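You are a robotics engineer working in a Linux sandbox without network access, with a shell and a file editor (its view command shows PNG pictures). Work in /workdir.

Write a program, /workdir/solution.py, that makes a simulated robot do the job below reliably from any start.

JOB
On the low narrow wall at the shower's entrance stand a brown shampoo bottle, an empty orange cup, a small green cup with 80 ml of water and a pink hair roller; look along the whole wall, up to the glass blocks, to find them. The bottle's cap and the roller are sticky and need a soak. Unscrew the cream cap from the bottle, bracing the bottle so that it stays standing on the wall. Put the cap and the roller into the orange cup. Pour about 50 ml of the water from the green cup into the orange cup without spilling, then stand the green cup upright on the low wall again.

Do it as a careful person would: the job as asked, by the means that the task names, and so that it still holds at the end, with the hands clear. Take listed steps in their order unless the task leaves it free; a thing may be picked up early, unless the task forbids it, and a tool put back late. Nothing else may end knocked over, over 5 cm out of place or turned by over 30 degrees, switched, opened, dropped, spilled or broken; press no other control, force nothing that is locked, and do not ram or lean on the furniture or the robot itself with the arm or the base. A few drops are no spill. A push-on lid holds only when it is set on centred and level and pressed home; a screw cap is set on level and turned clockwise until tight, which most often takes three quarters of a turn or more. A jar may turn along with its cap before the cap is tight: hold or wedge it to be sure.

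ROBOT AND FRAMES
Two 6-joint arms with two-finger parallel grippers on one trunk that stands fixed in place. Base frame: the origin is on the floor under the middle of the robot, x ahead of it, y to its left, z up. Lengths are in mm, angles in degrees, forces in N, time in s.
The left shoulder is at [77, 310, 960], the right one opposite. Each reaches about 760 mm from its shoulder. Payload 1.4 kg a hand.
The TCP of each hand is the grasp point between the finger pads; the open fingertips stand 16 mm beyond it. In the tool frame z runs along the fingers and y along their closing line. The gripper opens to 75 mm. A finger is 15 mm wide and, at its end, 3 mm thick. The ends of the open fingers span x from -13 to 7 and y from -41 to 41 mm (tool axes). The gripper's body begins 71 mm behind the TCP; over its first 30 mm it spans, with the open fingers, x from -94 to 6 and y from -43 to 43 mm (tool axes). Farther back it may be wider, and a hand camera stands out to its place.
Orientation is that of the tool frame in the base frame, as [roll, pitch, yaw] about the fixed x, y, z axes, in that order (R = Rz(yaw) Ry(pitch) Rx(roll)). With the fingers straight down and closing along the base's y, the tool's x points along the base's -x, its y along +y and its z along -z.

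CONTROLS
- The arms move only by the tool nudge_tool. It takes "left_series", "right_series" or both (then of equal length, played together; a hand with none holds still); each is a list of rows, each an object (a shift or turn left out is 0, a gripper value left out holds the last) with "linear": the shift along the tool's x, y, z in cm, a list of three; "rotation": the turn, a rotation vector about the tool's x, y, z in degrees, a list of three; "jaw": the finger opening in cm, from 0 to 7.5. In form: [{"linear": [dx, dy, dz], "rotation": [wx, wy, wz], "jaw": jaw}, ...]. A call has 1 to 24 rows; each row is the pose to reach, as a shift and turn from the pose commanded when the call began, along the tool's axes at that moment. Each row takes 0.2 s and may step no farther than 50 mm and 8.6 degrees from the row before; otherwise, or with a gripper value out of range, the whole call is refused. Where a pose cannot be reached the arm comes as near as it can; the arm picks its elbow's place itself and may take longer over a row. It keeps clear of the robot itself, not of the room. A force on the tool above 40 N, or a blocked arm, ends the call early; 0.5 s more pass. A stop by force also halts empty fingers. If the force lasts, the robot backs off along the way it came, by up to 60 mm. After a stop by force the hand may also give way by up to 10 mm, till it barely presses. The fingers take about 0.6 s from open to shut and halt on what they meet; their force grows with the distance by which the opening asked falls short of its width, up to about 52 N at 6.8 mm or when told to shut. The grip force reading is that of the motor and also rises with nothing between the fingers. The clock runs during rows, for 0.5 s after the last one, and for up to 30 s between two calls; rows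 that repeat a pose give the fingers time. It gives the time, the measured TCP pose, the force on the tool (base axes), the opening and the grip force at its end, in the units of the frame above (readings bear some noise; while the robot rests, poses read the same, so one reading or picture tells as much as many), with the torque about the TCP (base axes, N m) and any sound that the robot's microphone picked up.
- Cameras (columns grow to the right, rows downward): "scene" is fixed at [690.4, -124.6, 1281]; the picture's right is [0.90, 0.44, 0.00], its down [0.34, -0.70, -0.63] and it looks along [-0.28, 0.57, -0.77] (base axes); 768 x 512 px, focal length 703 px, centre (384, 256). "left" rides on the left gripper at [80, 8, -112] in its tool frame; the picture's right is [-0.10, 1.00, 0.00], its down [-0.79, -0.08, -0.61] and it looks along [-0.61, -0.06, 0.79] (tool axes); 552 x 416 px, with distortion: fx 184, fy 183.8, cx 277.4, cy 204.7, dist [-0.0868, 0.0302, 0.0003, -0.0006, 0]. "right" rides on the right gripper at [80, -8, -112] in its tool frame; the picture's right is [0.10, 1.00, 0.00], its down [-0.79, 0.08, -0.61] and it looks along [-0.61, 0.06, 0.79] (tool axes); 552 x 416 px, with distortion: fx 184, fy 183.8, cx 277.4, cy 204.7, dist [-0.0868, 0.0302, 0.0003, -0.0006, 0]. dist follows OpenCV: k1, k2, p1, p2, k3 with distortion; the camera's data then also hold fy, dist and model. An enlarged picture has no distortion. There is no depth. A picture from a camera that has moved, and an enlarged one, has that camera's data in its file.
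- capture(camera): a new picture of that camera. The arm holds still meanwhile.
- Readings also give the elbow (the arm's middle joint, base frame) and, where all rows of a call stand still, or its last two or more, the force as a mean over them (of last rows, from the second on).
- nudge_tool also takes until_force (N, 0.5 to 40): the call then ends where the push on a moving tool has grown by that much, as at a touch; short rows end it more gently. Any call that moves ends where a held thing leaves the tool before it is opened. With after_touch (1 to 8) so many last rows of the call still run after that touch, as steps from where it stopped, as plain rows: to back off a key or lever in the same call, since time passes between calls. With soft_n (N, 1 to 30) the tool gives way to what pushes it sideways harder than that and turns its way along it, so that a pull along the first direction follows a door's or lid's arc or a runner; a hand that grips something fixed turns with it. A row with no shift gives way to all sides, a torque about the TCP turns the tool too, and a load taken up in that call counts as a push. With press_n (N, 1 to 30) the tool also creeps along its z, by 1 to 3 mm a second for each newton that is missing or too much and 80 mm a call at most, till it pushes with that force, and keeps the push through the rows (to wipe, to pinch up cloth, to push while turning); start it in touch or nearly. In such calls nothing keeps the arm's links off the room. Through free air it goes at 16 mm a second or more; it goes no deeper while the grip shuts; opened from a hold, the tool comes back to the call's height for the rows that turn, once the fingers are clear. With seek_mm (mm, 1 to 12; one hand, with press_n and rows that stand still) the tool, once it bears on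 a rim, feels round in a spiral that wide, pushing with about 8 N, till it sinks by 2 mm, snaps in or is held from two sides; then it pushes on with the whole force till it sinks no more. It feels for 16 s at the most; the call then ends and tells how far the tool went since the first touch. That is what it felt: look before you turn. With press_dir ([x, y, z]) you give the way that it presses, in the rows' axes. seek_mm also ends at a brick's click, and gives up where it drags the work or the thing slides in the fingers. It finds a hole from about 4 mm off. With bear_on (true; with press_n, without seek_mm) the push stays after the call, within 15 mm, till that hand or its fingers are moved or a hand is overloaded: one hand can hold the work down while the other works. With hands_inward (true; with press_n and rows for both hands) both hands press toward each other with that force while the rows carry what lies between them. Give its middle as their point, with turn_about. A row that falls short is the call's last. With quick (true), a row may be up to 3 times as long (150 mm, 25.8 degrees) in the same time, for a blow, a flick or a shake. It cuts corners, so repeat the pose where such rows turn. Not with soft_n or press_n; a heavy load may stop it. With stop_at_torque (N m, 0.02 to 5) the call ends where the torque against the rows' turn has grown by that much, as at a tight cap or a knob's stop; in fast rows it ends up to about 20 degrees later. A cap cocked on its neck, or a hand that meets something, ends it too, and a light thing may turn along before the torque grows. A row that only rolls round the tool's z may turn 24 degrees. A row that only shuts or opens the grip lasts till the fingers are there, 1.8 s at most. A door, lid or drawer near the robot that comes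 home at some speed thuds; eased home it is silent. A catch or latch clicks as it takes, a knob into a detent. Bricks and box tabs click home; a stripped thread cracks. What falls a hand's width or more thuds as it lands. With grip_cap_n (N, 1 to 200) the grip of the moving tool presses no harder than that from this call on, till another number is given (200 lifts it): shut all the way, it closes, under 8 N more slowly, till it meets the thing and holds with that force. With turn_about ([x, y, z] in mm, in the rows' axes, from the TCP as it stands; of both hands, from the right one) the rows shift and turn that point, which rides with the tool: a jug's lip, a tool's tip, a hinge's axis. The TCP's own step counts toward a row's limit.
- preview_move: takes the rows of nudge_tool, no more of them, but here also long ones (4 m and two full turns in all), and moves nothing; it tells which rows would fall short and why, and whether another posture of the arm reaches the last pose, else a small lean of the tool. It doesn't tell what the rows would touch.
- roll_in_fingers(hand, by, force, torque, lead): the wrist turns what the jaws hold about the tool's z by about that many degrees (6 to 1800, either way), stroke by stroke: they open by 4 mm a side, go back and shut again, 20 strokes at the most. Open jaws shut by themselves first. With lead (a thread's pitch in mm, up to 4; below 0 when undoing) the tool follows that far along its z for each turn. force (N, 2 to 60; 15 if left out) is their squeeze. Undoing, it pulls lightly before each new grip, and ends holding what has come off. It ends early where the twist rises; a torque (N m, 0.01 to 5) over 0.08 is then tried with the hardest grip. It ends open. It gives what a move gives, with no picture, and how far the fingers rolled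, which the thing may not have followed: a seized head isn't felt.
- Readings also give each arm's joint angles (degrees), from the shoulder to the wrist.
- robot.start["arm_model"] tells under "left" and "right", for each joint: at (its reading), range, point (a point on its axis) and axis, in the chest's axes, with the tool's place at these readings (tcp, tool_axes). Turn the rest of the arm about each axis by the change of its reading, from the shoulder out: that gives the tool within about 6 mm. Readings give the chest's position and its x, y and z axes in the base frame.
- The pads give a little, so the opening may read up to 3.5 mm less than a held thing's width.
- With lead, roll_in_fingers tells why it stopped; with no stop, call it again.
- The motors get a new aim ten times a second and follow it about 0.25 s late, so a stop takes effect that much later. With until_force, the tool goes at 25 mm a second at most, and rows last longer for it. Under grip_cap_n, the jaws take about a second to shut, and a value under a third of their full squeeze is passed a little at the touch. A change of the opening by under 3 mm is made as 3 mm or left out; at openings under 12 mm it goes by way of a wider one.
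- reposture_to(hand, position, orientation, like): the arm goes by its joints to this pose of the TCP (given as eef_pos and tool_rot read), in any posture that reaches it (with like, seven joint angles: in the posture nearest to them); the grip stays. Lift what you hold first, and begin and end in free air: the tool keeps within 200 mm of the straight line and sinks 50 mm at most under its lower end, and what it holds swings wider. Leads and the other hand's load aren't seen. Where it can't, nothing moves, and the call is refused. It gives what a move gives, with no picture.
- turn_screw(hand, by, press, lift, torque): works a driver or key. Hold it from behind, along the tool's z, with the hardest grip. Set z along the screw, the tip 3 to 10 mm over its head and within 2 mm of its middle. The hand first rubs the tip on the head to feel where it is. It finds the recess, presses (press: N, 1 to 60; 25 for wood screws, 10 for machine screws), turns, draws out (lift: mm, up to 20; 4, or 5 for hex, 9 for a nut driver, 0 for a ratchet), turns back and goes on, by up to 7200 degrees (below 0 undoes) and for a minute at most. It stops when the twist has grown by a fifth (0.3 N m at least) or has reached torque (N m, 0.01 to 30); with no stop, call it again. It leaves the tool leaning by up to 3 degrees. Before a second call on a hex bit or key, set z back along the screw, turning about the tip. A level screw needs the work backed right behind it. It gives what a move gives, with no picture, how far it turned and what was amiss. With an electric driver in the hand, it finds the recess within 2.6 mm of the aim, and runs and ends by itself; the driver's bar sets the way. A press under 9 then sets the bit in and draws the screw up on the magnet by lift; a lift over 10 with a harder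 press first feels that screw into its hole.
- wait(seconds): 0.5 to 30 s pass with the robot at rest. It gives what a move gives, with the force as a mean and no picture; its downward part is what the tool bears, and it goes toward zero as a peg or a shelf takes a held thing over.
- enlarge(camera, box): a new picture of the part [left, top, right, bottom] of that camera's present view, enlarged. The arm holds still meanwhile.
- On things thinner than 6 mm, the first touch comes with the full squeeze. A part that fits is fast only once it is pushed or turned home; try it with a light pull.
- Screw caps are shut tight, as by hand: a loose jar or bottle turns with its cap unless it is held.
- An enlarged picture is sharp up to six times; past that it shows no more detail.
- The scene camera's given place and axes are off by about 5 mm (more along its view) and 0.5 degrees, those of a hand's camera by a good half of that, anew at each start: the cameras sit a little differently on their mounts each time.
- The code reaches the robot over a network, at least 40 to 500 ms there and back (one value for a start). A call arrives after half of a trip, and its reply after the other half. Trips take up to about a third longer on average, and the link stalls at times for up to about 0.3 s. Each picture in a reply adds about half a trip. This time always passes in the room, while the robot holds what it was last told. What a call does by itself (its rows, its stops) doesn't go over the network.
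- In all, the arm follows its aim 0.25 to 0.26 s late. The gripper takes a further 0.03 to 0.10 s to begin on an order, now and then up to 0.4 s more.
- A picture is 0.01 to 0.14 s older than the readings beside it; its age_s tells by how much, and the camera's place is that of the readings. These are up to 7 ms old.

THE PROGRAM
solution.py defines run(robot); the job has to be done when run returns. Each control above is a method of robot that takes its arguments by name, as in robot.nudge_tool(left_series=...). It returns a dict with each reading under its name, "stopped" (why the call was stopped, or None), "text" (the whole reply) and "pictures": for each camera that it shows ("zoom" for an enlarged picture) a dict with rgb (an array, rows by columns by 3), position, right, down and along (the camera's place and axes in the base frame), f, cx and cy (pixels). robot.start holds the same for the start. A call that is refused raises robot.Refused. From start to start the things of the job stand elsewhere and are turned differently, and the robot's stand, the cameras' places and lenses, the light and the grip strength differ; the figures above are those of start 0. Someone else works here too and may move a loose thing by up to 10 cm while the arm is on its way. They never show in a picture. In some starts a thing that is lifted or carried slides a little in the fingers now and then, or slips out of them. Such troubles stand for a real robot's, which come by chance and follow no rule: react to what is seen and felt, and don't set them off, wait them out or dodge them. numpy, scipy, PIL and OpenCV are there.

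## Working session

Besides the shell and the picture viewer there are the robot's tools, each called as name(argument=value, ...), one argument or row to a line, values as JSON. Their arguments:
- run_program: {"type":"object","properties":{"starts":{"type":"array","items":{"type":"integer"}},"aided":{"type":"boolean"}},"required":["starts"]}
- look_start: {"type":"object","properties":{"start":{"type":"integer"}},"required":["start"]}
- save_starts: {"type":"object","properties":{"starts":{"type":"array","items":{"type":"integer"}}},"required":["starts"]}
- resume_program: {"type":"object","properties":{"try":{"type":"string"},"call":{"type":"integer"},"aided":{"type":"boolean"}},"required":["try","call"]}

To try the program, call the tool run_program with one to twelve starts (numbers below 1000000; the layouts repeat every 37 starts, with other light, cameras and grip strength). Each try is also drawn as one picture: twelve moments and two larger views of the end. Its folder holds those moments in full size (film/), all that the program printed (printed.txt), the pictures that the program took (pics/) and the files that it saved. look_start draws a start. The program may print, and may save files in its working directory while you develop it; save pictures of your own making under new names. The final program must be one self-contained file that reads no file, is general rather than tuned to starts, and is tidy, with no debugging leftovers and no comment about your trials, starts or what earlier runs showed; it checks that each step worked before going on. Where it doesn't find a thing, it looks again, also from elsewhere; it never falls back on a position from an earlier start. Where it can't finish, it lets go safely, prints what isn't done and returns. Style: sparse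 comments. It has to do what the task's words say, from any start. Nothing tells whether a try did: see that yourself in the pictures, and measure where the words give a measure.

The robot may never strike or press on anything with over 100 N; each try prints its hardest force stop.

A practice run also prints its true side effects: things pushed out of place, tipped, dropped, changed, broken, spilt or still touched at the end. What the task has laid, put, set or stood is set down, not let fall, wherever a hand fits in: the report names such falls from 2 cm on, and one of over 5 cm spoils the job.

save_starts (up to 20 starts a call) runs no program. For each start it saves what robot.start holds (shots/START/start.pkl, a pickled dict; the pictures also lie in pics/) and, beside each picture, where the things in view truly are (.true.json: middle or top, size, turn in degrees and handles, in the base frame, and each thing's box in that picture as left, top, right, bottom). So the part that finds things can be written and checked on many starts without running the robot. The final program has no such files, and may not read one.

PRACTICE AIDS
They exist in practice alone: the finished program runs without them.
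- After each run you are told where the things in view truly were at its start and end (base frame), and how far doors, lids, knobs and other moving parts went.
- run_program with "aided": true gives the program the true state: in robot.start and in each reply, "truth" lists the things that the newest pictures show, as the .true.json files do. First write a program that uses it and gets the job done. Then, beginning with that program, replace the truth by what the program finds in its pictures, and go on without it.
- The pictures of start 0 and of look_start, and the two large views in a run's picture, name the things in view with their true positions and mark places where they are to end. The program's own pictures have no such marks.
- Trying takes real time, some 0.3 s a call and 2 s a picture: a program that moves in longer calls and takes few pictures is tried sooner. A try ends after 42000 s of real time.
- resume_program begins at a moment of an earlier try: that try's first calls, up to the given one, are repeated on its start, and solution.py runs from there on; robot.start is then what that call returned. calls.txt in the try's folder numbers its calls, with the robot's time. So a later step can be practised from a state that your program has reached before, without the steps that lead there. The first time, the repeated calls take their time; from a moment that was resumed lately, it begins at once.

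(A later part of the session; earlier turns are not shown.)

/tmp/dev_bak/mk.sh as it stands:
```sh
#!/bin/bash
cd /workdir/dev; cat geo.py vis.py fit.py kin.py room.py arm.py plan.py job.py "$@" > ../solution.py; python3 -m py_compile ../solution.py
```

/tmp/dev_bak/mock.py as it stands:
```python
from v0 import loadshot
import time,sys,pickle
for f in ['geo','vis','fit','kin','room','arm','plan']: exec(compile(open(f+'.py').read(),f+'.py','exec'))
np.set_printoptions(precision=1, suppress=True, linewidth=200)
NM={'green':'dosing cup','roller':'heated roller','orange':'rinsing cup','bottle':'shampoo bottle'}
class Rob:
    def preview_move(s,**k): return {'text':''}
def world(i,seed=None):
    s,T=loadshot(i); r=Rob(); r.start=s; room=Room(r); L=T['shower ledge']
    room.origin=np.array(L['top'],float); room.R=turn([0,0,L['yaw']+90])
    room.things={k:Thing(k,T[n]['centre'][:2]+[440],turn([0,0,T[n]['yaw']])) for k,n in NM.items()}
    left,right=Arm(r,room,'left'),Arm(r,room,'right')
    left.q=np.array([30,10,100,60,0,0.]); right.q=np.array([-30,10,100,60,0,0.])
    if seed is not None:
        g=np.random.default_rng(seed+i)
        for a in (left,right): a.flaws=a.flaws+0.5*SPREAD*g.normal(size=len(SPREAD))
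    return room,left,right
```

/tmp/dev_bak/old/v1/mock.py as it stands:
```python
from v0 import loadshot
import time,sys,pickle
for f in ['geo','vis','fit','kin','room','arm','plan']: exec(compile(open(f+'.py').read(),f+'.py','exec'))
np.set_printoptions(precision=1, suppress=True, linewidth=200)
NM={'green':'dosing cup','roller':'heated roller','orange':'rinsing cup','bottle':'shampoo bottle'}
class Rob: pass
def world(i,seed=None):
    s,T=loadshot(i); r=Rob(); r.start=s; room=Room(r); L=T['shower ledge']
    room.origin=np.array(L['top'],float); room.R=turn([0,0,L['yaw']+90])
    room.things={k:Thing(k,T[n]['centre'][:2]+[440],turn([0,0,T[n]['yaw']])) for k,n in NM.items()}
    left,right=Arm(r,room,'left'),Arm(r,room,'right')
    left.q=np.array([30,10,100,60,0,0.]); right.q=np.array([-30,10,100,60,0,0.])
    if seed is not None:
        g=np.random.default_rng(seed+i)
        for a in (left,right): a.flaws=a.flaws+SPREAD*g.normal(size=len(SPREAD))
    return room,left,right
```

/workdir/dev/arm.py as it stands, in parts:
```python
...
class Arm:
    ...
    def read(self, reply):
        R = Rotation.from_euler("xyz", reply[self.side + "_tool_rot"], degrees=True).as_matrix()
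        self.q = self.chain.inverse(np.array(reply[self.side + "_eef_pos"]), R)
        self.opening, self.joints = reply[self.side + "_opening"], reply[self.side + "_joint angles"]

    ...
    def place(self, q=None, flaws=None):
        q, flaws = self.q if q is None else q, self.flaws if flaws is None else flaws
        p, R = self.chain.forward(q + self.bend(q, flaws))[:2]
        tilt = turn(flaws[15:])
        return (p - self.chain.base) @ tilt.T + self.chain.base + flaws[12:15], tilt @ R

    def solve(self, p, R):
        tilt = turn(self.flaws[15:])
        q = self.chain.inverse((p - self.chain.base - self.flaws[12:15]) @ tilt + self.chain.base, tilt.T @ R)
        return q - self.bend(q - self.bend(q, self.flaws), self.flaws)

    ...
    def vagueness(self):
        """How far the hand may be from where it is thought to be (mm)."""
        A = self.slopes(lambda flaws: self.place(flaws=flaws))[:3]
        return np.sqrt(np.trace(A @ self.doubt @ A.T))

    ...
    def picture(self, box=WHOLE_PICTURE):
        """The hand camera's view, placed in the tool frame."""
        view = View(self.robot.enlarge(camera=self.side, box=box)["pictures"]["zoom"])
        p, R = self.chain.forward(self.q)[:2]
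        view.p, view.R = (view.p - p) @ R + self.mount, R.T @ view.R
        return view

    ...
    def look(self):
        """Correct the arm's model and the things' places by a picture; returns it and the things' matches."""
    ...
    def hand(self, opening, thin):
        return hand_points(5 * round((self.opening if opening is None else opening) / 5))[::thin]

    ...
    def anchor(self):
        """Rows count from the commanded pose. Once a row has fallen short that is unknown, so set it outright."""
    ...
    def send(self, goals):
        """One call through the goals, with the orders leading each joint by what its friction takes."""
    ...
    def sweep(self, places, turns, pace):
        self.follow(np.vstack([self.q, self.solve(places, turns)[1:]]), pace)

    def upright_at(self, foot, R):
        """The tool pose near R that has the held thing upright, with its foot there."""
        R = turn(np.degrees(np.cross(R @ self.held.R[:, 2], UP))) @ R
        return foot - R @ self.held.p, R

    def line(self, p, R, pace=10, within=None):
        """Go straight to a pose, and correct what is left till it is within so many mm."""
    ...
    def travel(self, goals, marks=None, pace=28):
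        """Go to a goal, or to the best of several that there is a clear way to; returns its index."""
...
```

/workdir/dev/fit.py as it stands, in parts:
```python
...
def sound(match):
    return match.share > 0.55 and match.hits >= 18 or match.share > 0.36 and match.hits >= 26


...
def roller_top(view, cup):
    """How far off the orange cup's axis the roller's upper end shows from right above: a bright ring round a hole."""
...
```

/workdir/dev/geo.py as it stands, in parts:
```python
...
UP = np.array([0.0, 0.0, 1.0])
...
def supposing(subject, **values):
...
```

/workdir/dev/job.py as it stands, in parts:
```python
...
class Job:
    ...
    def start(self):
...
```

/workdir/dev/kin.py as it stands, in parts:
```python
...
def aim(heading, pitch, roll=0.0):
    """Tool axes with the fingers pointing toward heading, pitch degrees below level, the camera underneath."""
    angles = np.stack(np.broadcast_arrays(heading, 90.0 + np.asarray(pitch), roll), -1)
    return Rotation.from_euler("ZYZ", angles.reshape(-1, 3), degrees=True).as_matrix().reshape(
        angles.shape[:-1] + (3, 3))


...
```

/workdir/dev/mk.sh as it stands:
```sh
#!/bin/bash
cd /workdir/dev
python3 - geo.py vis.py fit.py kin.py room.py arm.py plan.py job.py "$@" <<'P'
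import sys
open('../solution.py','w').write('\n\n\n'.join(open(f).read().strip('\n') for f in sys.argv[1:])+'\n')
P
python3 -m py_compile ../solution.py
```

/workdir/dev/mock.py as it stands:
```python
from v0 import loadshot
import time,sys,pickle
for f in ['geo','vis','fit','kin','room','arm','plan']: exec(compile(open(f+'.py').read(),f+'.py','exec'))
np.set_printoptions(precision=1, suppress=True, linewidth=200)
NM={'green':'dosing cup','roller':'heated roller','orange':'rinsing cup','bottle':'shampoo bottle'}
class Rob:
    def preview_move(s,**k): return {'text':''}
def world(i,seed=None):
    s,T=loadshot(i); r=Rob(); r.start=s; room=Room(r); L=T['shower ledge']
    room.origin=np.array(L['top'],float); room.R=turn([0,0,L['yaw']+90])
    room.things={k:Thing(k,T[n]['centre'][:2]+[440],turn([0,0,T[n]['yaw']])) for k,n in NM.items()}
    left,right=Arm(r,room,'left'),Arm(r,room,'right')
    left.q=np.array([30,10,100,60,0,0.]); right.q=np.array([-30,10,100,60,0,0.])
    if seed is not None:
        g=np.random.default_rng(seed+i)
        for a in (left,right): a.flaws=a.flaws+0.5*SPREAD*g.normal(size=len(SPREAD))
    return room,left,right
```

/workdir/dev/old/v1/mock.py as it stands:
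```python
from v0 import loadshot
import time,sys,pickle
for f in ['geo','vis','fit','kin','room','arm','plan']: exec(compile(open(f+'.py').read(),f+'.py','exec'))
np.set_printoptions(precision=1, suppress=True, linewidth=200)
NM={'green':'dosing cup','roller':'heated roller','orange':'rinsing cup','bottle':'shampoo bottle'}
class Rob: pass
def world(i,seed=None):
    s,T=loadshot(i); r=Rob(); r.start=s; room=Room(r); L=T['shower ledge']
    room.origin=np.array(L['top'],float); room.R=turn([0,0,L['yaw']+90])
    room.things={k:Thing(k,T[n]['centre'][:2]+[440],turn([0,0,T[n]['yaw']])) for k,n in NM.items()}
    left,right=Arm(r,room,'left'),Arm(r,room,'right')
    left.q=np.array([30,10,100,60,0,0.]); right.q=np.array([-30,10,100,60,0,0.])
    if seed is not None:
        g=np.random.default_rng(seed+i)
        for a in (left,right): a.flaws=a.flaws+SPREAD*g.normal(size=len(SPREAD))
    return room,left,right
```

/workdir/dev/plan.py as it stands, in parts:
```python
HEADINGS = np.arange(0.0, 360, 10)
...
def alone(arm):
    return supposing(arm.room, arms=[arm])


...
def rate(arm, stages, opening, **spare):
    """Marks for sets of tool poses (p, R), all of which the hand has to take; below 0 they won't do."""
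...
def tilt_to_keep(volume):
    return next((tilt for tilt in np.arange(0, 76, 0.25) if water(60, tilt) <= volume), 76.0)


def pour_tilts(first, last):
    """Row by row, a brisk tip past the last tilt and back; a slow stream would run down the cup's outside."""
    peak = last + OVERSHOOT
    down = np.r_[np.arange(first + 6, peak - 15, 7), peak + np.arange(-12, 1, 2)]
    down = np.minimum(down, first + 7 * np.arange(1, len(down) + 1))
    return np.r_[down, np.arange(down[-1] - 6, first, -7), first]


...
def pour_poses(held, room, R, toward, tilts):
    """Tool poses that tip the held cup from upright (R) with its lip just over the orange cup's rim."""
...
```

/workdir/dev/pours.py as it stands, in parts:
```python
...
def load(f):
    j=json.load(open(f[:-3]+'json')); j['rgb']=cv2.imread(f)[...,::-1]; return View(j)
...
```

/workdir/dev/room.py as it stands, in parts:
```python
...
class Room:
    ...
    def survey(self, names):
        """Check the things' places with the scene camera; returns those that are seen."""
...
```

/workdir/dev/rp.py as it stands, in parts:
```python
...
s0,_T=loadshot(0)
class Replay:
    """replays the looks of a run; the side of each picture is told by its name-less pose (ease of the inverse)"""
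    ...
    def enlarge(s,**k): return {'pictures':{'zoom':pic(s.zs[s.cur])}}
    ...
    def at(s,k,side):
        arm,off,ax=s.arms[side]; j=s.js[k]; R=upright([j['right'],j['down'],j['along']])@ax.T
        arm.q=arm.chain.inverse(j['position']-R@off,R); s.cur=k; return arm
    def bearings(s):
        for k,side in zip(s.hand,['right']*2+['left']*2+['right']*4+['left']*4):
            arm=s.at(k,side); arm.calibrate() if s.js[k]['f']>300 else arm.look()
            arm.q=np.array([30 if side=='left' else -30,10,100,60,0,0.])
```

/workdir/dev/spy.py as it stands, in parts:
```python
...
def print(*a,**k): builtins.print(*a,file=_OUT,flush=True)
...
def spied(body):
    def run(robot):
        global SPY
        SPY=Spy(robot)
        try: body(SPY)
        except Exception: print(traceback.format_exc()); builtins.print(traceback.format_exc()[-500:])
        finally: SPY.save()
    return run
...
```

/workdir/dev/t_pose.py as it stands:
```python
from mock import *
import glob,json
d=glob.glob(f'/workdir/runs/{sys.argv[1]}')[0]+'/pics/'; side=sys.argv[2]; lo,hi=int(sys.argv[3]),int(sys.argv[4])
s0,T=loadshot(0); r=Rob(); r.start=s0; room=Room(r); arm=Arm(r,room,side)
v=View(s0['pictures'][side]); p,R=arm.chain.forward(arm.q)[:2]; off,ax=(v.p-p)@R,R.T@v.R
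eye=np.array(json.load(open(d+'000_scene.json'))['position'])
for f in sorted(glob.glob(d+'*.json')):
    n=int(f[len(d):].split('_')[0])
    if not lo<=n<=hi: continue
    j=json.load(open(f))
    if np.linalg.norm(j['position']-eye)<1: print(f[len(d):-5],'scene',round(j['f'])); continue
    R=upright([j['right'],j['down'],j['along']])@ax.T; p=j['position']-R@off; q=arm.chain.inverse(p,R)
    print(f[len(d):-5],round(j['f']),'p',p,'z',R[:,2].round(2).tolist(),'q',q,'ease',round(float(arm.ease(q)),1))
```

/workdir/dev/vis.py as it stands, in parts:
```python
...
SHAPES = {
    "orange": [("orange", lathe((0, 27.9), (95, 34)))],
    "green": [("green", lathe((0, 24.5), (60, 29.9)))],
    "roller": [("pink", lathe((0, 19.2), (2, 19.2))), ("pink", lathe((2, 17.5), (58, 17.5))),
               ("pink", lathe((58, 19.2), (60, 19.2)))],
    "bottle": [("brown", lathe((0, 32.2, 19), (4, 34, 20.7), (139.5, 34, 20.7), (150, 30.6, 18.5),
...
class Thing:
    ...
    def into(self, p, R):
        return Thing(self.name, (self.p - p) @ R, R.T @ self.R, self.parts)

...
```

View /tmp/a.png

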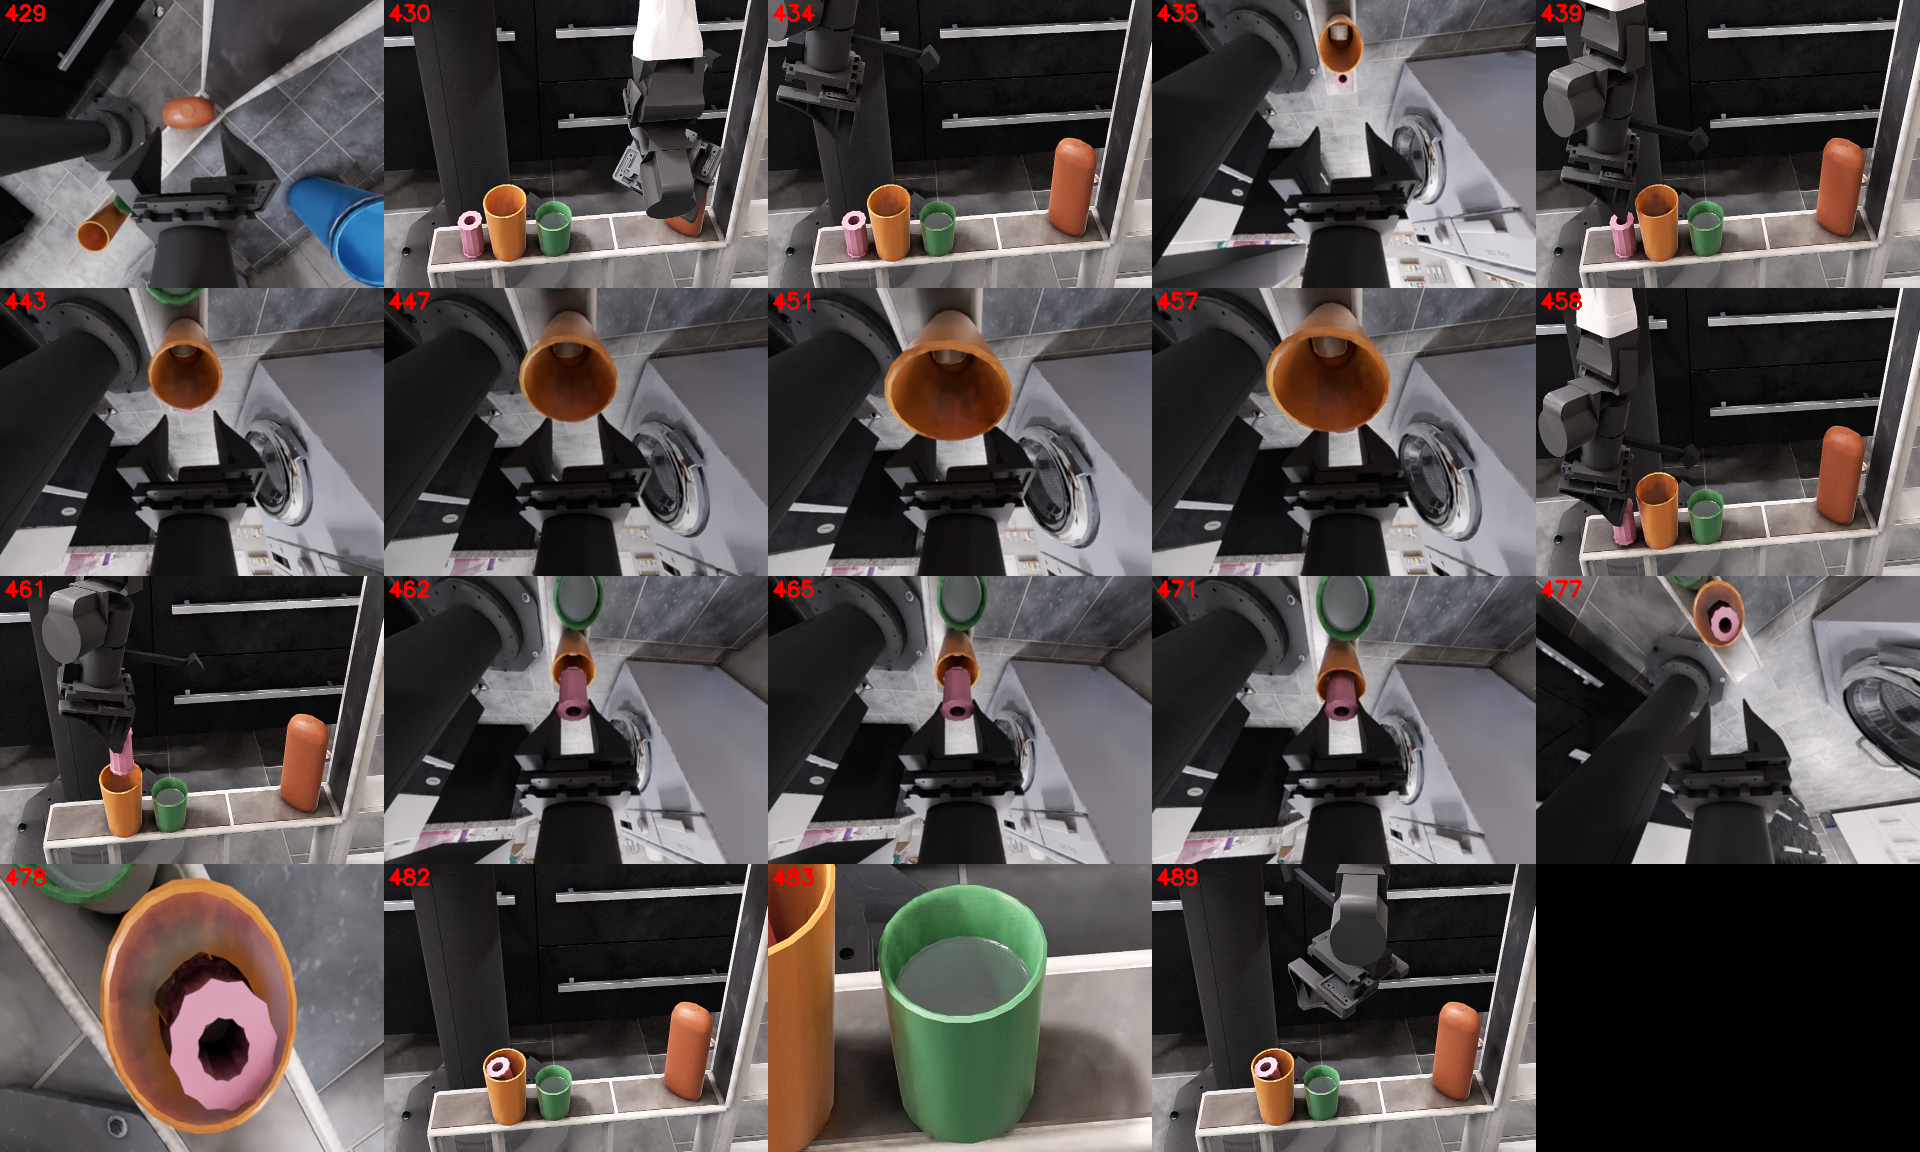

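```bash
cd /workdir/dev && ls ../runs/056_start88 ../runs/061_start295 | head -30; cat ../runs/05[6-9]*/printed.txt | cut -c1-300; cat exp.txt | tail -20; python3 t_pose.py 061_start295 left 489 560 | cut -c1-170; sed -n '440,464p' ../runs/061_start295/calls.txt | cut -c1-200
```

```text
../runs/056_start88:
calls.txt
film
film.png
log.pkl
pics
printed.txt
solution.py
trace.txt
views.pkl

../runs/061_start295:
calls.txt
film
film.png
pics
printed.txt
solution.py
27.75 70.0 [33.8 40.8 47.8 54.8 62.8 66.  68.  70.  72.  74.  76.  70.  63.  56.  49.  42.  35.  28.  27.8] [359.   96.6 440. ]
27.75 70.0 [33.8 40.8 47.8 54.8 62.8 66.  68.  70.  72.  74.  76.  70.  63.  56.  49.  42.  35.  28.  27.8] [337.3  82.6 440. ]
27.75 70.0 [33.8 40.8 47.8 54.8 62.8 66.  68.  70.  72.  74.  76.  70.  63.  56.  49.  42.  35.  28.  27.8] [358.8  96.3 440. ]
27.75 70.0 [33.8 40.8 47.8 54.8 62.8 66.  68.  70.  72.  74.  76.  70.  63.  56.  49.  42.  35.  28.  27.8] [358.7  96.2 440. ]
heading,way,inset=90,180,(17,24,28)
first=27
calls=[[33,40,47,54,61,66],[72,76,77,71,64,57,50,43,36,29,27]]
489_zoom scene 935
490_zoom 173 p [370.4 188.  672.3] z [-0.1, -0.09, -0.99] q [-10.8  54.1 106.1  24.5  -6.4 -49.7] ease 50.4
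493_zoom scene 935
498_zoom 173 p [368.4 188.  524.7] z [-0.11, -0.09, -0.99] q [-10.8  83.1  89.4  12.7  -6.5 -49.5] ease 34.9
502_zoom 173 p [363.9 182.5 494. ] z [-0.11, -0.1, -0.99] q [-11.7  89.5  84.2  11.6  -6.8 -50. ] ease 28.5
504_zoom 173 p [360.2 180.4 469.9] z [-0.11, -0.1, -0.99] q [-12.2  94.4  79.9  10.7  -6.8 -50.5] ease 23.6
511_zoom 173 p [358.4 183.3 474.2] z [-0.11, -0.09, -0.99] q [-11.9  93.4  81.5  10.5  -6.6 -50.7] ease 24.6
516_zoom scene 935
517_zoom 173 p [422.7 140.3 523. ] z [-0.12, -0.11, -0.99] q [-15.2  91.6  64.4  29.2  -8.2 -53.9] ease 26.4
519_zoom scene 935
520_zoom 173 p [403.7 127.5 562.3] z [0.22, 0.18, -0.96] q [-27.3  72.6  97.7   2.8  15.1 -65.9] ease 40.9
524_zoom 173 p [409.  126.4 563.7] z [0.24, 0.18, -0.95] q [-27.4  72.6  96.9   3.   15.7 -65.9] ease 40.9
529_zoom 173 p [420.7 140.  516.1] z [-0.14, -0.11, -0.98] q [-15.4  93.6  61.7  30.7  -8.1 -53.9] ease 24.4
533_zoom scene 935
534_zoom 173 p [356.6 178.  480.5] z [-0.1, -0.08, -0.99] q [-13.2  91.3  84.5   8.6  -5.7 -51.9] ease 26.7
538_zoom 173 p [352.1 177.7 464.2] z [-0.1, -0.07, -0.99] q [-13.7  94.8  81.4   8.7  -5.1 -52.3] ease 23.2
546_zoom 173 p [359.5 181.9 511.8] z [-0.13, -0.08, -0.99] q [-12.4  85.7  87.7  12.9  -5.9 -51. ] ease 32.3
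547_zoom scene 935
551_zoom scene 935
552_zoom scene 4446
557_zoom scene 935
558_zoom 173 p [351.  180.1 667.6] z [0.02, 0.02, -1.0] q [-15.   46.2 125.6   7.3   1.2 -94. ] ease 24.0
440 630.5 s nudge_tool
441 634.2 s nudge_tool
442 634.3 s enlarge
443 634.6 s enlarge
444 635.1 s preview_move
445 638.7 s nudge_tool
446 638.7 s enlarge
447 640.1 s nudge_tool
448 641.1 s nudge_tool
449 642.1 s nudge_tool
450 643.1 s nudge_tool
451 643.1 s enlarge
452 645.5 s nudge_tool
453 646.5 s nudge_tool
454 647.4 s nudge_tool
455 647.5 s enlarge
456 649.6 s nudge_tool
457 649.7 s enlarge
458 651.3 s nudge_tool
459 652.3 s nudge_tool
460 653.3 s nudge_tool
461 655.4 s nudge_tool
462 657.3 s nudge_tool
463 658.3 s nudge_tool
464 658.3 s enlarge
```

```bash
cd /workdir/dev && cat mock.py | head -40; cat > t_295.py <<'P'
from rp import *
import pickle
r=Replay('061_start295'); print(r.hand[:14]); r.bearings()
room=r.room; room.things['bottle'].parts=SHAPES['bottle'][:1]; room.things.pop('roller'); room.sighted={}
r.cur=482; print(room.survey(['orange','green','bottle']),{k:t.p for k,t in room.things.items()})
for k in 490,498,502,504:
    arm=r.at(k,'left'); arm.opening=75; v,m=arm.look(); print(k,{n:(round(x.share,2),x.hits) for n,x in m.items()},arm.place()[0],arm.vagueness())
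arm.opening=56; arm.held=room.things.pop('green').into(*arm.place()); arm.held.p[1]=0; arm.load=0.1; arm.width=56
arm=r.at(511,'left'); v,m=arm.look(); print(arm.held.p,arm.held_match,arm.place(),{k:t.p for k,t in room.things.items()})
state=dict(model=s0['arm_model'],chest=s0['chest position'],origin=room.origin,R=room.R,level=room.level,box=room.box,things={k:(t.p,t.R,len(t.parts)) for k,t in room.things.items()},
  arms={a.side:dict(flaws=a.flaws,doubt=a.doubt,mount=a.mount,mount_match=a.mount_match) for a in room.arms},held=(arm.held.p,arm.held.R))
pickle.dump(state,open('s295.pkl','wb'))
# the roller top from the close-up
arm2=r.at(477,'right'); arm2.opening=43
with supposing(r.left,q=np.array([30,10,100,60,0,0.]),held=None):
    v,m=arm2.look(); r.cur=478; view=arm2.picture(); p,R=arm2.place(); view.p,view.R=p+R@view.p,R@view.R
    print('top',roller_top(view,room.things['orange']))
P
python3 t_295.py
```

```text
from v0 import loadshot
import time,sys,pickle
for f in ['geo','vis','fit','kin','room','arm','plan']: exec(compile(open(f+'.py').read(),f+'.py','exec'))
np.set_printoptions(precision=1, suppress=True, linewidth=200)
NM={'green':'dosing cup','roller':'heated roller','orange':'rinsing cup','bottle':'shampoo bottle'}
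class Rob:
    def preview_move(s,**k): return {'text':''}
def world(i,seed=None):
    s,T=loadshot(i); r=Rob(); r.start=s; room=Room(r); L=T['shower ledge']
    room.origin=np.array(L['top'],float); room.R=turn([0,0,L['yaw']+90])
    room.things={k:Thing(k,T[n]['centre'][:2]+[440],turn([0,0,T[n]['yaw']])) for k,n in NM.items()}
    left,right=Arm(r,room,'left'),Arm(r,room,'right')
    left.q=np.array([30,10,100,60,0,0.]); right.q=np.array([-30,10,100,60,0,0.])
    if seed is not None:
        g=np.random.default_rng(seed+i)
        for a in (left,right): a.flaws=a.flaws+0.5*SPREAD*g.normal(size=len(SPREAD))
    return room,left,right
[3, 4, 9, 10, 22, 23, 27, 28, 36, 37, 43, 44, 50, 61]
{'green', 'orange', 'bottle'} {'orange': array([369.2, 109.1, 440. ]), 'green': array([371., 186., 440.]), 'bottle': array([349.8, 415.3, 440. ])}
490 {'orange': (0.89, 50), 'green': (1.0, 53), 'bottle': (1.0, 45)} [380.1 192.3 675. ] 1.4405804668052102
498 {'orange': (0.77, 85), 'green': (0.99, 97), 'bottle': (0.97, 76)} [378.1 192.  527.3] 1.225512363009688
502 {'orange': (0.66, 73), 'green': (0.83, 78), 'bottle': (1.0, 63)} [374.  187.1 496.5] 1.1055664113629675
504 {'orange': (0.3, 28), 'green': (0.72, 68), 'bottle': (1.0, 51)} [370.1 185.2 473.4] 1.202825321898156
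[-6.8 -0.3 30.5] Match(share=0.8246753246753247, hits=127, total=154) (array([368.2, 188. , 477.3]), array([[-0.8, -0.6, -0.1],
       [-0.6,  0.8, -0.1],
       [ 0.2,  0. , -1. ]])) {'orange': array([369.7, 109. , 440. ]), 'bottle': array([353.2, 418.7, 440. ])}
top [  2. -10.   0.]
```

```bash
cd /workdir/dev && cat > x2.py <<'P'
def body(robot):
    S=pickle.load(open('/workdir/dev/s295.pkl','rb')) if os.path.exists('/workdir/dev/s295.pkl') else pickle.loads(BLOB)
    robot.start={**robot.start,'arm_model':S['model'],'chest position':S['chest']}
    robot.start.update(robot.wait(seconds=0.5))
    job=self=Job(robot); room=job.room
    room.origin,room.R,room.level,room.box=S['origin'],S['R'],S['level'],S['box']
    room.things={k:Thing(k,p,R,SHAPES[k][:n]) for k,(p,R,n) in S['things'].items()}
    for a in job.arms: vars(a).update(S['arms'][a.side]); a.parked=True
    arm=job.left; arm.held=Thing('green',*S['held']); arm.load=0.1; arm.width=arm.opening; arm.anchor(); arm.look()
    global stream_offset
    stream_offset=lambda top,toward:(BEYOND,LEFT)
    first, last = tilt_to_keep(62.1) - 11, tilt_to_keep(12.1)
    place=np.array([370,186,440.]); toward=aim(HEAD + WAY, 0)[:, 2]
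    def poses(tilts):
        R = arm.upright_at(place, aim(HEAD, 90))[1]
        return pour_poses(arm.held, room, R, toward, np.array(tilts))
    arm.travel(arm.solve(*poses([0]))[0], pace=12)
    arm.look()
    arm.sweep(*poses(np.linspace(0, first, 12)), pace=10)
    for _ in range(4):
        arm.look()
        p, R = (part[0] for part in poses([first]))
        settled = sound(arm.held_match) and np.linalg.norm(p - arm.place()[0]) < 4
        arm.line(p, R, within=1)
        if settled: break
    builtins.print(robot.T('green'),robot.T('orange'),robot.T('roller'),robot.T('cap'),room.things['orange'].p)
    for part in SCHEDULE(first,last):
        arm.send(arm.solve(*poses(part)))
    robot.wait(seconds=1)
    robot.enlarge(camera='scene',box=room.box)
    builtins.print(robot.T('green'),robot.T('orange'),robot.T('roller'))
run=spied(body)
P
python3 - <<'P'
from mock import *
exec(open('job.py').read())
S=pickle.load(open('s295.pkl','rb'))
open('blob.py','w').write('BLOB=%r\n'%pickle.dumps(S))
room,left,right=world(0); room.origin,room.R=S['origin'],S['R']; room.things={k:Thing(k,p,R,SHAPES[k][:n]) for k,(p,R,n) in S['things'].items()}
vars(left).update(S['arms']['left']); arm=left; arm.held=Thing('green',*S['held']); arm.load=.1; arm.opening=56
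tilts=np.linspace(0,78,7)
for way in 0,180:
    poses=[pour_poses(arm.held,room,arm.upright_at(UP,aim(h,90))[1],aim(h+way,0)[:,2],tilts) for h in HEADINGS]
    with alone(arm): m=rate(arm, zip(*(np.swapaxes(part, 0, 1) for part in zip(*poses))), None, orange=10)
    print(way,[(int(h),round(x)) for h,x in zip(HEADINGS,m) if x>0])
P
```

```text
0 []
180 [(20, 13), (30, 14), (40, 14), (50, 6), (250, 14), (260, 14), (270, 13)]
```

```bash
cd /workdir/dev && cat > xs.py <<'P'
HEAD,WAY,BEYOND,LEFT=270,180,15,0
SCHEDULE=lambda first,last:[pour_tilts(first,last)]
P
./mk.sh spy.py blob.py xs.py x2.py
```

```text
(no output)
```

resume_program(
  try="061_start295",
  call=464,
  aided=true,
)

```text
start 295: the program ran to its end; ended at 707 s after 23 calls; force stops 0; side effects: rinse cup was pushed out of place; dosing cup is still touched; picture: runs/065_start295/film.png
truly, at the start (base frame, mm): shampoo bottle middle [341.0, 411.0, 521.0], turned -137.0 degrees; shampoo bottle cap middle [341.0, 411.0, 615.0], turned -137.0 degrees; rinsing cup middle [347.0, 192.0, 488.0], turned -87.0 degrees; heated roller middle [356.0, 122.0, 470.0], turned 9.0 degrees; dosing cup middle [342.0, 328.0, 470.0], turned -94.0 degrees; shower ledge top [350.0, 230.0, 440.0], turned 0.0 degrees
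truly, at the end (base frame, mm): shampoo bottle middle [346.0, 410.0, 521.0], turned -131.0 degrees; shampoo bottle cap middle [360.0, 113.0, 461.0], turned -179.0 degrees; rinsing cup middle [362.0, 107.0, 488.0], turned -85.0 degrees; heated roller middle [364.0, 99.0, 505.0], turned 38.0 degrees; dosing cup middle [363.0, 63.0, 584.0], turned -145.0 degrees; shower ledge top [350.0, 230.0, 440.0], turned 0.0 degrees; washing machine program dial middle [675.0, -425.0, 776.0], turned to -0.0 degrees (shut 0.0, open 315.0)
truly, parts that move: washing machine program dial turns from 0 (shut) to 315 (open) degrees: -0 at the start, -0 to -0 on the way, -0 at the end; washing machine soap drawer slides from 0 (shut) to 200 (open) mm: 0 at the start, 0 to 0 on the way, 0 at the end; washing machine power button slides from 0 (shut) to 2 (open) mm: -0 at the start, -0 to -0 on the way, -0 at the end
green[361, 65, 582] y-145 t29 orange[362, 107, 488] y-85 t0 roller[364, 102, 505] y35 t12 cap[361, 117, 460] y178 t90 [367.4 109.3 440. ]
green[363, 63, 584] y-145 t29 orange[362, 107, 488] y-85 t0 roller[364, 99, 505] y38 t6
```

```bash
cat /workdir/runs/065_start295/trace.txt | cut -c1-220; ls /workdir/runs/065_start295/pics /workdir/runs/065_start295/film
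```

```text
[2 660s cpu0.0] l anchor adrift False
[3 660s] l look held 0.83/127 [-7.9 -0.2 30.6] [ 11.4   0.5 -56.1] o0.61/58 b1.00/56 vague 1.1 jump [ 0.5 -0.1 -0.3  0.  -0.1 -0. ] things 1.9 0.5
[10 688s cpu0.4] l travel q [-50.  96.  52.  39.   8.  41.] err [-0.27, 0.8, -1.39, 1.12, -0.03, 0.1]
[11 688s] l look held 0.65/103 [-6.4 -0.2 15.7] [ 12.3   0.8 -56. ] o1.00/110 b0.00/0 vague 2.0 jump [-0.1 -0.1  0.4 -0.   0.5 -0. ] things 0.9 0.0
[14 695s] l look held 0.60/101 [-6.1 -0.5 16.4] [ 11.9   0.9 -56.1] o0.93/93 b0.00/0 vague 1.6 jump [-1.1  1.  -0.7  0.1  0.3  0.1] things 1.4 0.0
[18 700s cpu0.1] l line [368.4  63.2 569.5] miss [ 0.7  0.6 -0.  -0.  -0.2  0.2]
[19 700s] l look held 0.59/96 [-6.1 -0.4 15.9] [ 11.7   0.9 -56.1] o0.95/104 b0.00/0 vague 1.4 jump [ 0.   0.  -0.3  0.   0.1 -0. ] things 0.8 0.0
[20 701s cpu0.0] l line [367.6  63.4 568.9] miss [-0.6 -0.1  0.1 -0.   0.  -0.2]
/workdir/runs/065_start295/film:
00_0s.png
01_28s.png
02_77s.png
03_98s.png
04_123s.png
05_175s.png
06_219s.png
07_312s.png
08_390s.png
09_485s.png
10_666s.png
11_707s.png

/workdir/runs/065_start295/pics:
512_zoom.json
512_zoom.png
515_zoom.json
515_zoom.png
524_zoom.json
524_zoom.png
527_zoom.json
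527_zoom.png
532_zoom.json
532_zoom.png
537_zoom.json
537_zoom.png
```

View /workdir/runs/065_start295/film.png

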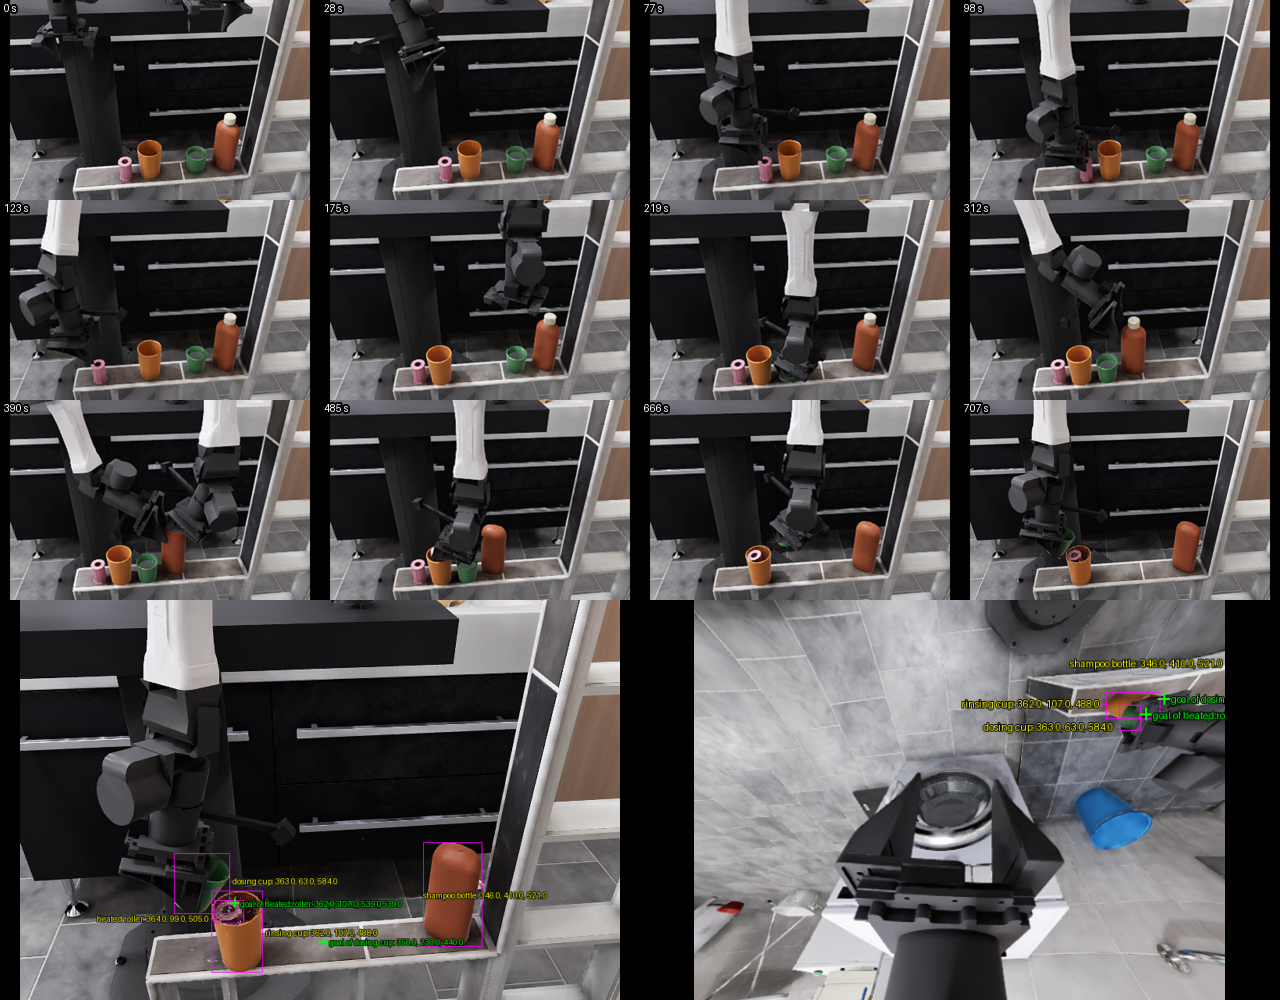

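```bash
cd /workdir/dev && python3 - <<'P'
import pickle,numpy as np
s,log=pickle.load(open('../runs/065_start295/log.pkl','rb'))
for i,(n,kw,e) in enumerate(log):
    if 'left_eef_pos' in e:
        T={t['name']:t for t in e.get('truth') or []}; g=T.get('dosing cup')
        print(i+1,n,e['t'],e['left_eef_pos'],e['left_opening'],e['left_grasp_force'],e['left_contact_force'],g and (g['centre'],g['tilt']))
P
```

```text
1 wait 659.5 [358.0, 183.2, 474.0] 54.0 33.3 [1.6, -1.3, -5.8] ([361.0, 184.0, 476.0], 0)
2 reposture_to 660.2 [357.3, 183.1, 473.3] 54.0 33.1 [-1.2, -0.4, 0.5] ([361.0, 185.0, 475.0], 0)
5 nudge_tool 665.5 [357.1, 181.3, 601.6] 53.6 31.3 [-1.1, 1.3, 0.2] ([361.0, 185.0, 606.0], 1)
6 nudge_tool 670.1 [357.3, 147.8, 602.1] 52.8 32.9 [-2.9, 1.2, 1.4] ([363.0, 152.0, 612.0], 2)
7 nudge_tool 674.7 [356.9, 114.8, 602.3] 52.8 32.8 [-2.9, 1.9, 1.4] ([362.0, 120.0, 612.0], 2)
8 nudge_tool 679.3 [357.9, 80.6, 603.9] 52.8 32.8 [-3.3, 2.2, 1.7] ([363.0, 86.0, 613.0], 1)
9 nudge_tool 683.8 [359.5, 43.8, 603.5] 52.0 28.8 [-0.8, 2.1, 0.6] ([364.0, 50.0, 617.0], 2)
10 nudge_tool 688.4 [357.4, 27.5, 526.1] 52.0 29.1 [-3.9, 5.0, 3.8] ([362.0, 34.0, 540.0], 1)
12 nudge_tool 692.0 [351.8, 45.4, 546.9] 52.0 28.9 [2.2, -3.1, -4.5] ([353.0, 54.0, 560.0], 13)
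13 nudge_tool 695.1 [356.1, 56.5, 567.8] 52.0 28.3 [1.1, -2.0, -4.2] ([357.0, 68.0, 579.0], 27)
15 nudge_tool 697.0 [361.7, 53.7, 569.8] 52.0 28.8 [-1.5, 1.0, -2.9] ([362.0, 65.0, 582.0], 29)
16 nudge_tool 697.9 [361.7, 52.5, 570.9] 52.0 28.7 [-0.9, -0.3, -3.4] ([363.0, 65.0, 582.0], 29)
17 nudge_tool 698.9 [363.3, 50.0, 570.8] 52.0 28.7 [-1.5, 2.7, 1.9] ([366.0, 63.0, 583.0], 29)
18 nudge_tool 699.9 [361.3, 51.7, 570.3] 52.0 28.9 [-0.8, 0.5, 0.8] ([364.0, 65.0, 583.0], 29)
20 nudge_tool 701.4 [359.1, 51.1, 570.2] 52.0 29.5 [-0.1, 1.4, -0.9] ([361.0, 65.0, 582.0], 29)
21 nudge_tool 705.7 [361.4, 49.4, 572.7] 51.8 27.8 [2.0, -0.5, -5.9] ([363.0, 63.0, 584.0], 29)
22 wait 707.3 [361.3, 49.3, 572.6] 51.8 28.2 [0.4, 0.6, -2.7] ([363.0, 63.0, 584.0], 29)
```

```bash
cd /workdir/dev && cp ../runs/065_start295/pics/537_zoom.png /tmp/C.png; cat > xs.py <<'P'
HEAD,WAY,BEYOND,LEFT=40,180,7,13
SCHEDULE=lambda first,last:[pour_tilts(first,last)]
P
./mk.sh spy.py blob.py xs.py x2.py
```

```text
(no output)
```

resume_program(
  try="061_start295",
  call=464,
  aided=true,
)

```text
start 295: the program ran to its end; ended at 694 s after 24 calls; force stops 0; side effects: rinse cup was pushed out of place; dosing cup is still touched; picture: runs/066_start295/film.png
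truly, at the start (base frame, mm): shampoo bottle middle [341.0, 411.0, 521.0], turned -137.0 degrees; shampoo bottle cap middle [341.0, 411.0, 615.0], turned -137.0 degrees; rinsing cup middle [347.0, 192.0, 488.0], turned -87.0 degrees; heated roller middle [356.0, 122.0, 470.0], turned 9.0 degrees; dosing cup middle [342.0, 328.0, 470.0], turned -94.0 degrees; shower ledge top [350.0, 230.0, 440.0], turned 0.0 degrees
truly, at the end (base frame, mm): shampoo bottle middle [346.0, 410.0, 521.0], turned -131.0 degrees; rinsing cup middle [362.0, 107.0, 488.0], turned -85.0 degrees; heated roller middle [364.0, 102.0, 505.0], turned 35.0 degrees; dosing cup middle [406.0, 125.0, 574.0], turned -15.0 degrees; shower ledge top [350.0, 230.0, 440.0], turned 0.0 degrees
green[407, 129, 570] y-17 t27 orange[362, 107, 488] y-85 t0 roller[364, 102, 505] y35 t12 cap[361, 117, 460] y178 t90 [368.9 109.8 440. ]
green[406, 125, 574] y-15 t25 orange[362, 107, 488] y-85 t0 roller[364, 102, 505] y35 t12
```

```bash
cd /workdir/runs && python3 - <<'P'
import cv2,numpy as np,glob
ims=[]
for f in ['065_start295/pics/537_zoom.png',sorted(glob.glob('066_start295/pics/*.png'))[-1],'061_start295/pics/533_zoom.png']:
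    im=cv2.imread(f); print(im.shape); h,w=im.shape[:2]
    ims.append(cv2.resize(im[int(h*.4):,:int(w*.6)],None,fx=2,fy=2,interpolation=cv2.INTER_CUBIC))
cv2.imwrite('/tmp/a.png',np.hstack(ims))
P
cat 066_start295/trace.txt | cut -c1-200
```

```text
(512, 768, 3)
(512, 768, 3)
(512, 768, 3)
[2 660s cpu0.0] l anchor adrift False
[3 660s] l look held 0.83/121 [-7.5 -0.2 30.4] [ 11.3   0.4 -56.2] o0.54/51 b1.00/55 vague 1.1 jump [ 0.4 -0.  -0.7  0.  -0.1 -0. ] things 1.7 0.6
[6 670s cpu0.2] l travel q [-15.  92.  64.  30.  -8. -54.] err [-0.2, 0.41, -0.57, 0.42, 0.09, -0.19]
[7 670s] l look held 0.81/116 [-6.6 -0.6 30. ] [ 10.5   0.4 -56.3] o1.00/99 b1.00/52 vague 1.3 jump [ 0.3  0.3  0.5 -0.1 -0.   0. ] things 0.3 1.2
[10 677s] l look held 0.68/99 [-5.8 -0.7 30.8] [ 10.2   0.6 -56.4] o0.84/85 b0.97/99 vague 1.3 jump [-1.3  0.  -1.2  0.1  0.4 -0.1] things 1.0 1.0
[15 682s cpu0.2] l line [415.5 131.8 570.4] miss [ 1.2 -0.2  0.3 -0.  -0.2  0. ]
[16 682s] l look held 0.67/98 [-6.4 -0.6 30.8] [ 10.4   0.8 -56.3] o0.84/92 b0.98/101 vague 1.2 jump [ 0.4 -0.   0.3  0.  -0.   0. ] things 0.6 0.3
[21 688s cpu0.2] l line [414.6 131.4 570.4] miss [-0.4  0.4  0.3  0.1  0.1  0. ]
```

View /tmp/a.png

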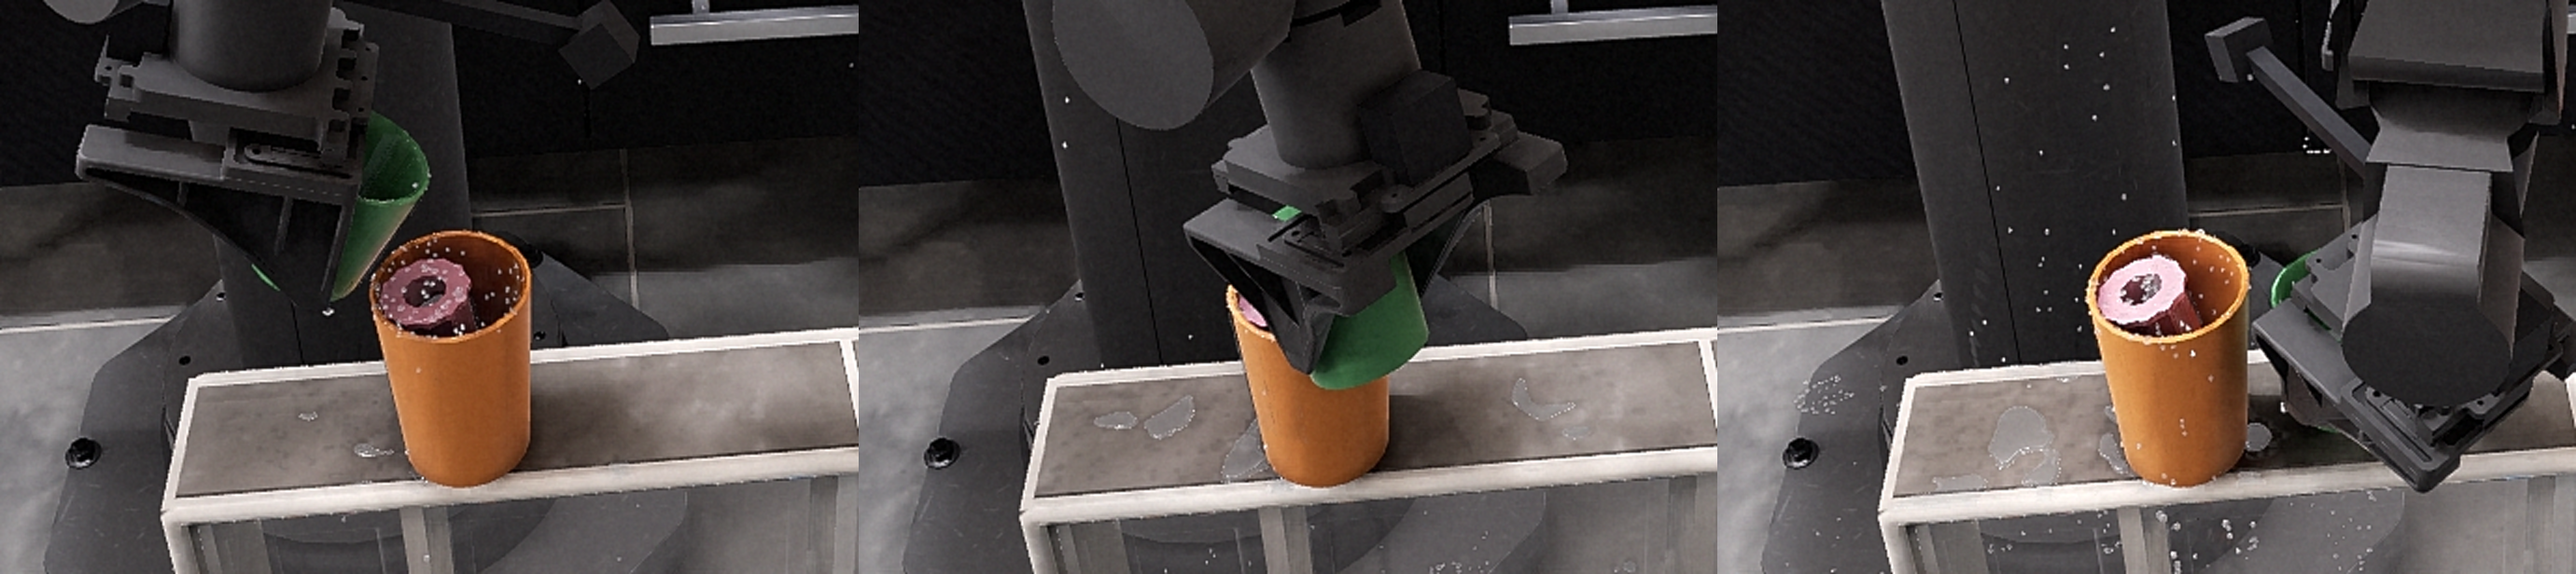

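```bash
cd /workdir/runs && for r in 056 057 058 059; do grep '^INSET' ${r}_start88/solution.py; grep "heading,way,place" ${r}_start88/solution.py; ls ${r}_start88/film | tail -1; done; python3 - <<'P'
import cv2,numpy as np,glob,pickle
ims=[]
for r in ['055','056','057','058','059']:
    f=sorted(glob.glob(f'{r}_start88/film/*.png'))[-1]
    im=cv2.imread(f); print(f,im.shape)
    ims.append(im)
    try:
        s,log=pickle.load(open(f'{r}_start88/log.pkl','rb')); T={t['name']:(t['centre'],t['tilt']) for n,k,e in log for t in e.get('truth') or []}; print(T)
    except Exception as e: print(e)
ims.append(0*ims[0])
cv2.imwrite('/tmp/a.png',np.vstack([np.hstack(ims[:3]),np.hstack(ims[3:])]))
P
```

```text
    heading,way,place=40,180,np.array([350,195,440.])
11_615s.png
    heading,way,place=40,180,np.array([350,195,440.])
11_635s.png
INSET,SIDE,HIGH=(-8,13,16,18),0,0
    heading,way,place=40,180,np.array([350,195,440.])
11_611s.png
INSET,SIDE,HIGH=(-8,15,20,23),0,0
    heading,way,place=40,180,np.array([350,195,440.])
11_614s.png
055_start88/film/11_661s.png (400, 640, 3)
'centre'
056_start88/film/11_615s.png (400, 640, 3)
'centre'
057_start88/film/11_635s.png (400, 640, 3)
'centre'
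058_start88/film/11_611s.png (400, 640, 3)
'centre'
059_start88/film/11_614s.png (400, 640, 3)
{}
```

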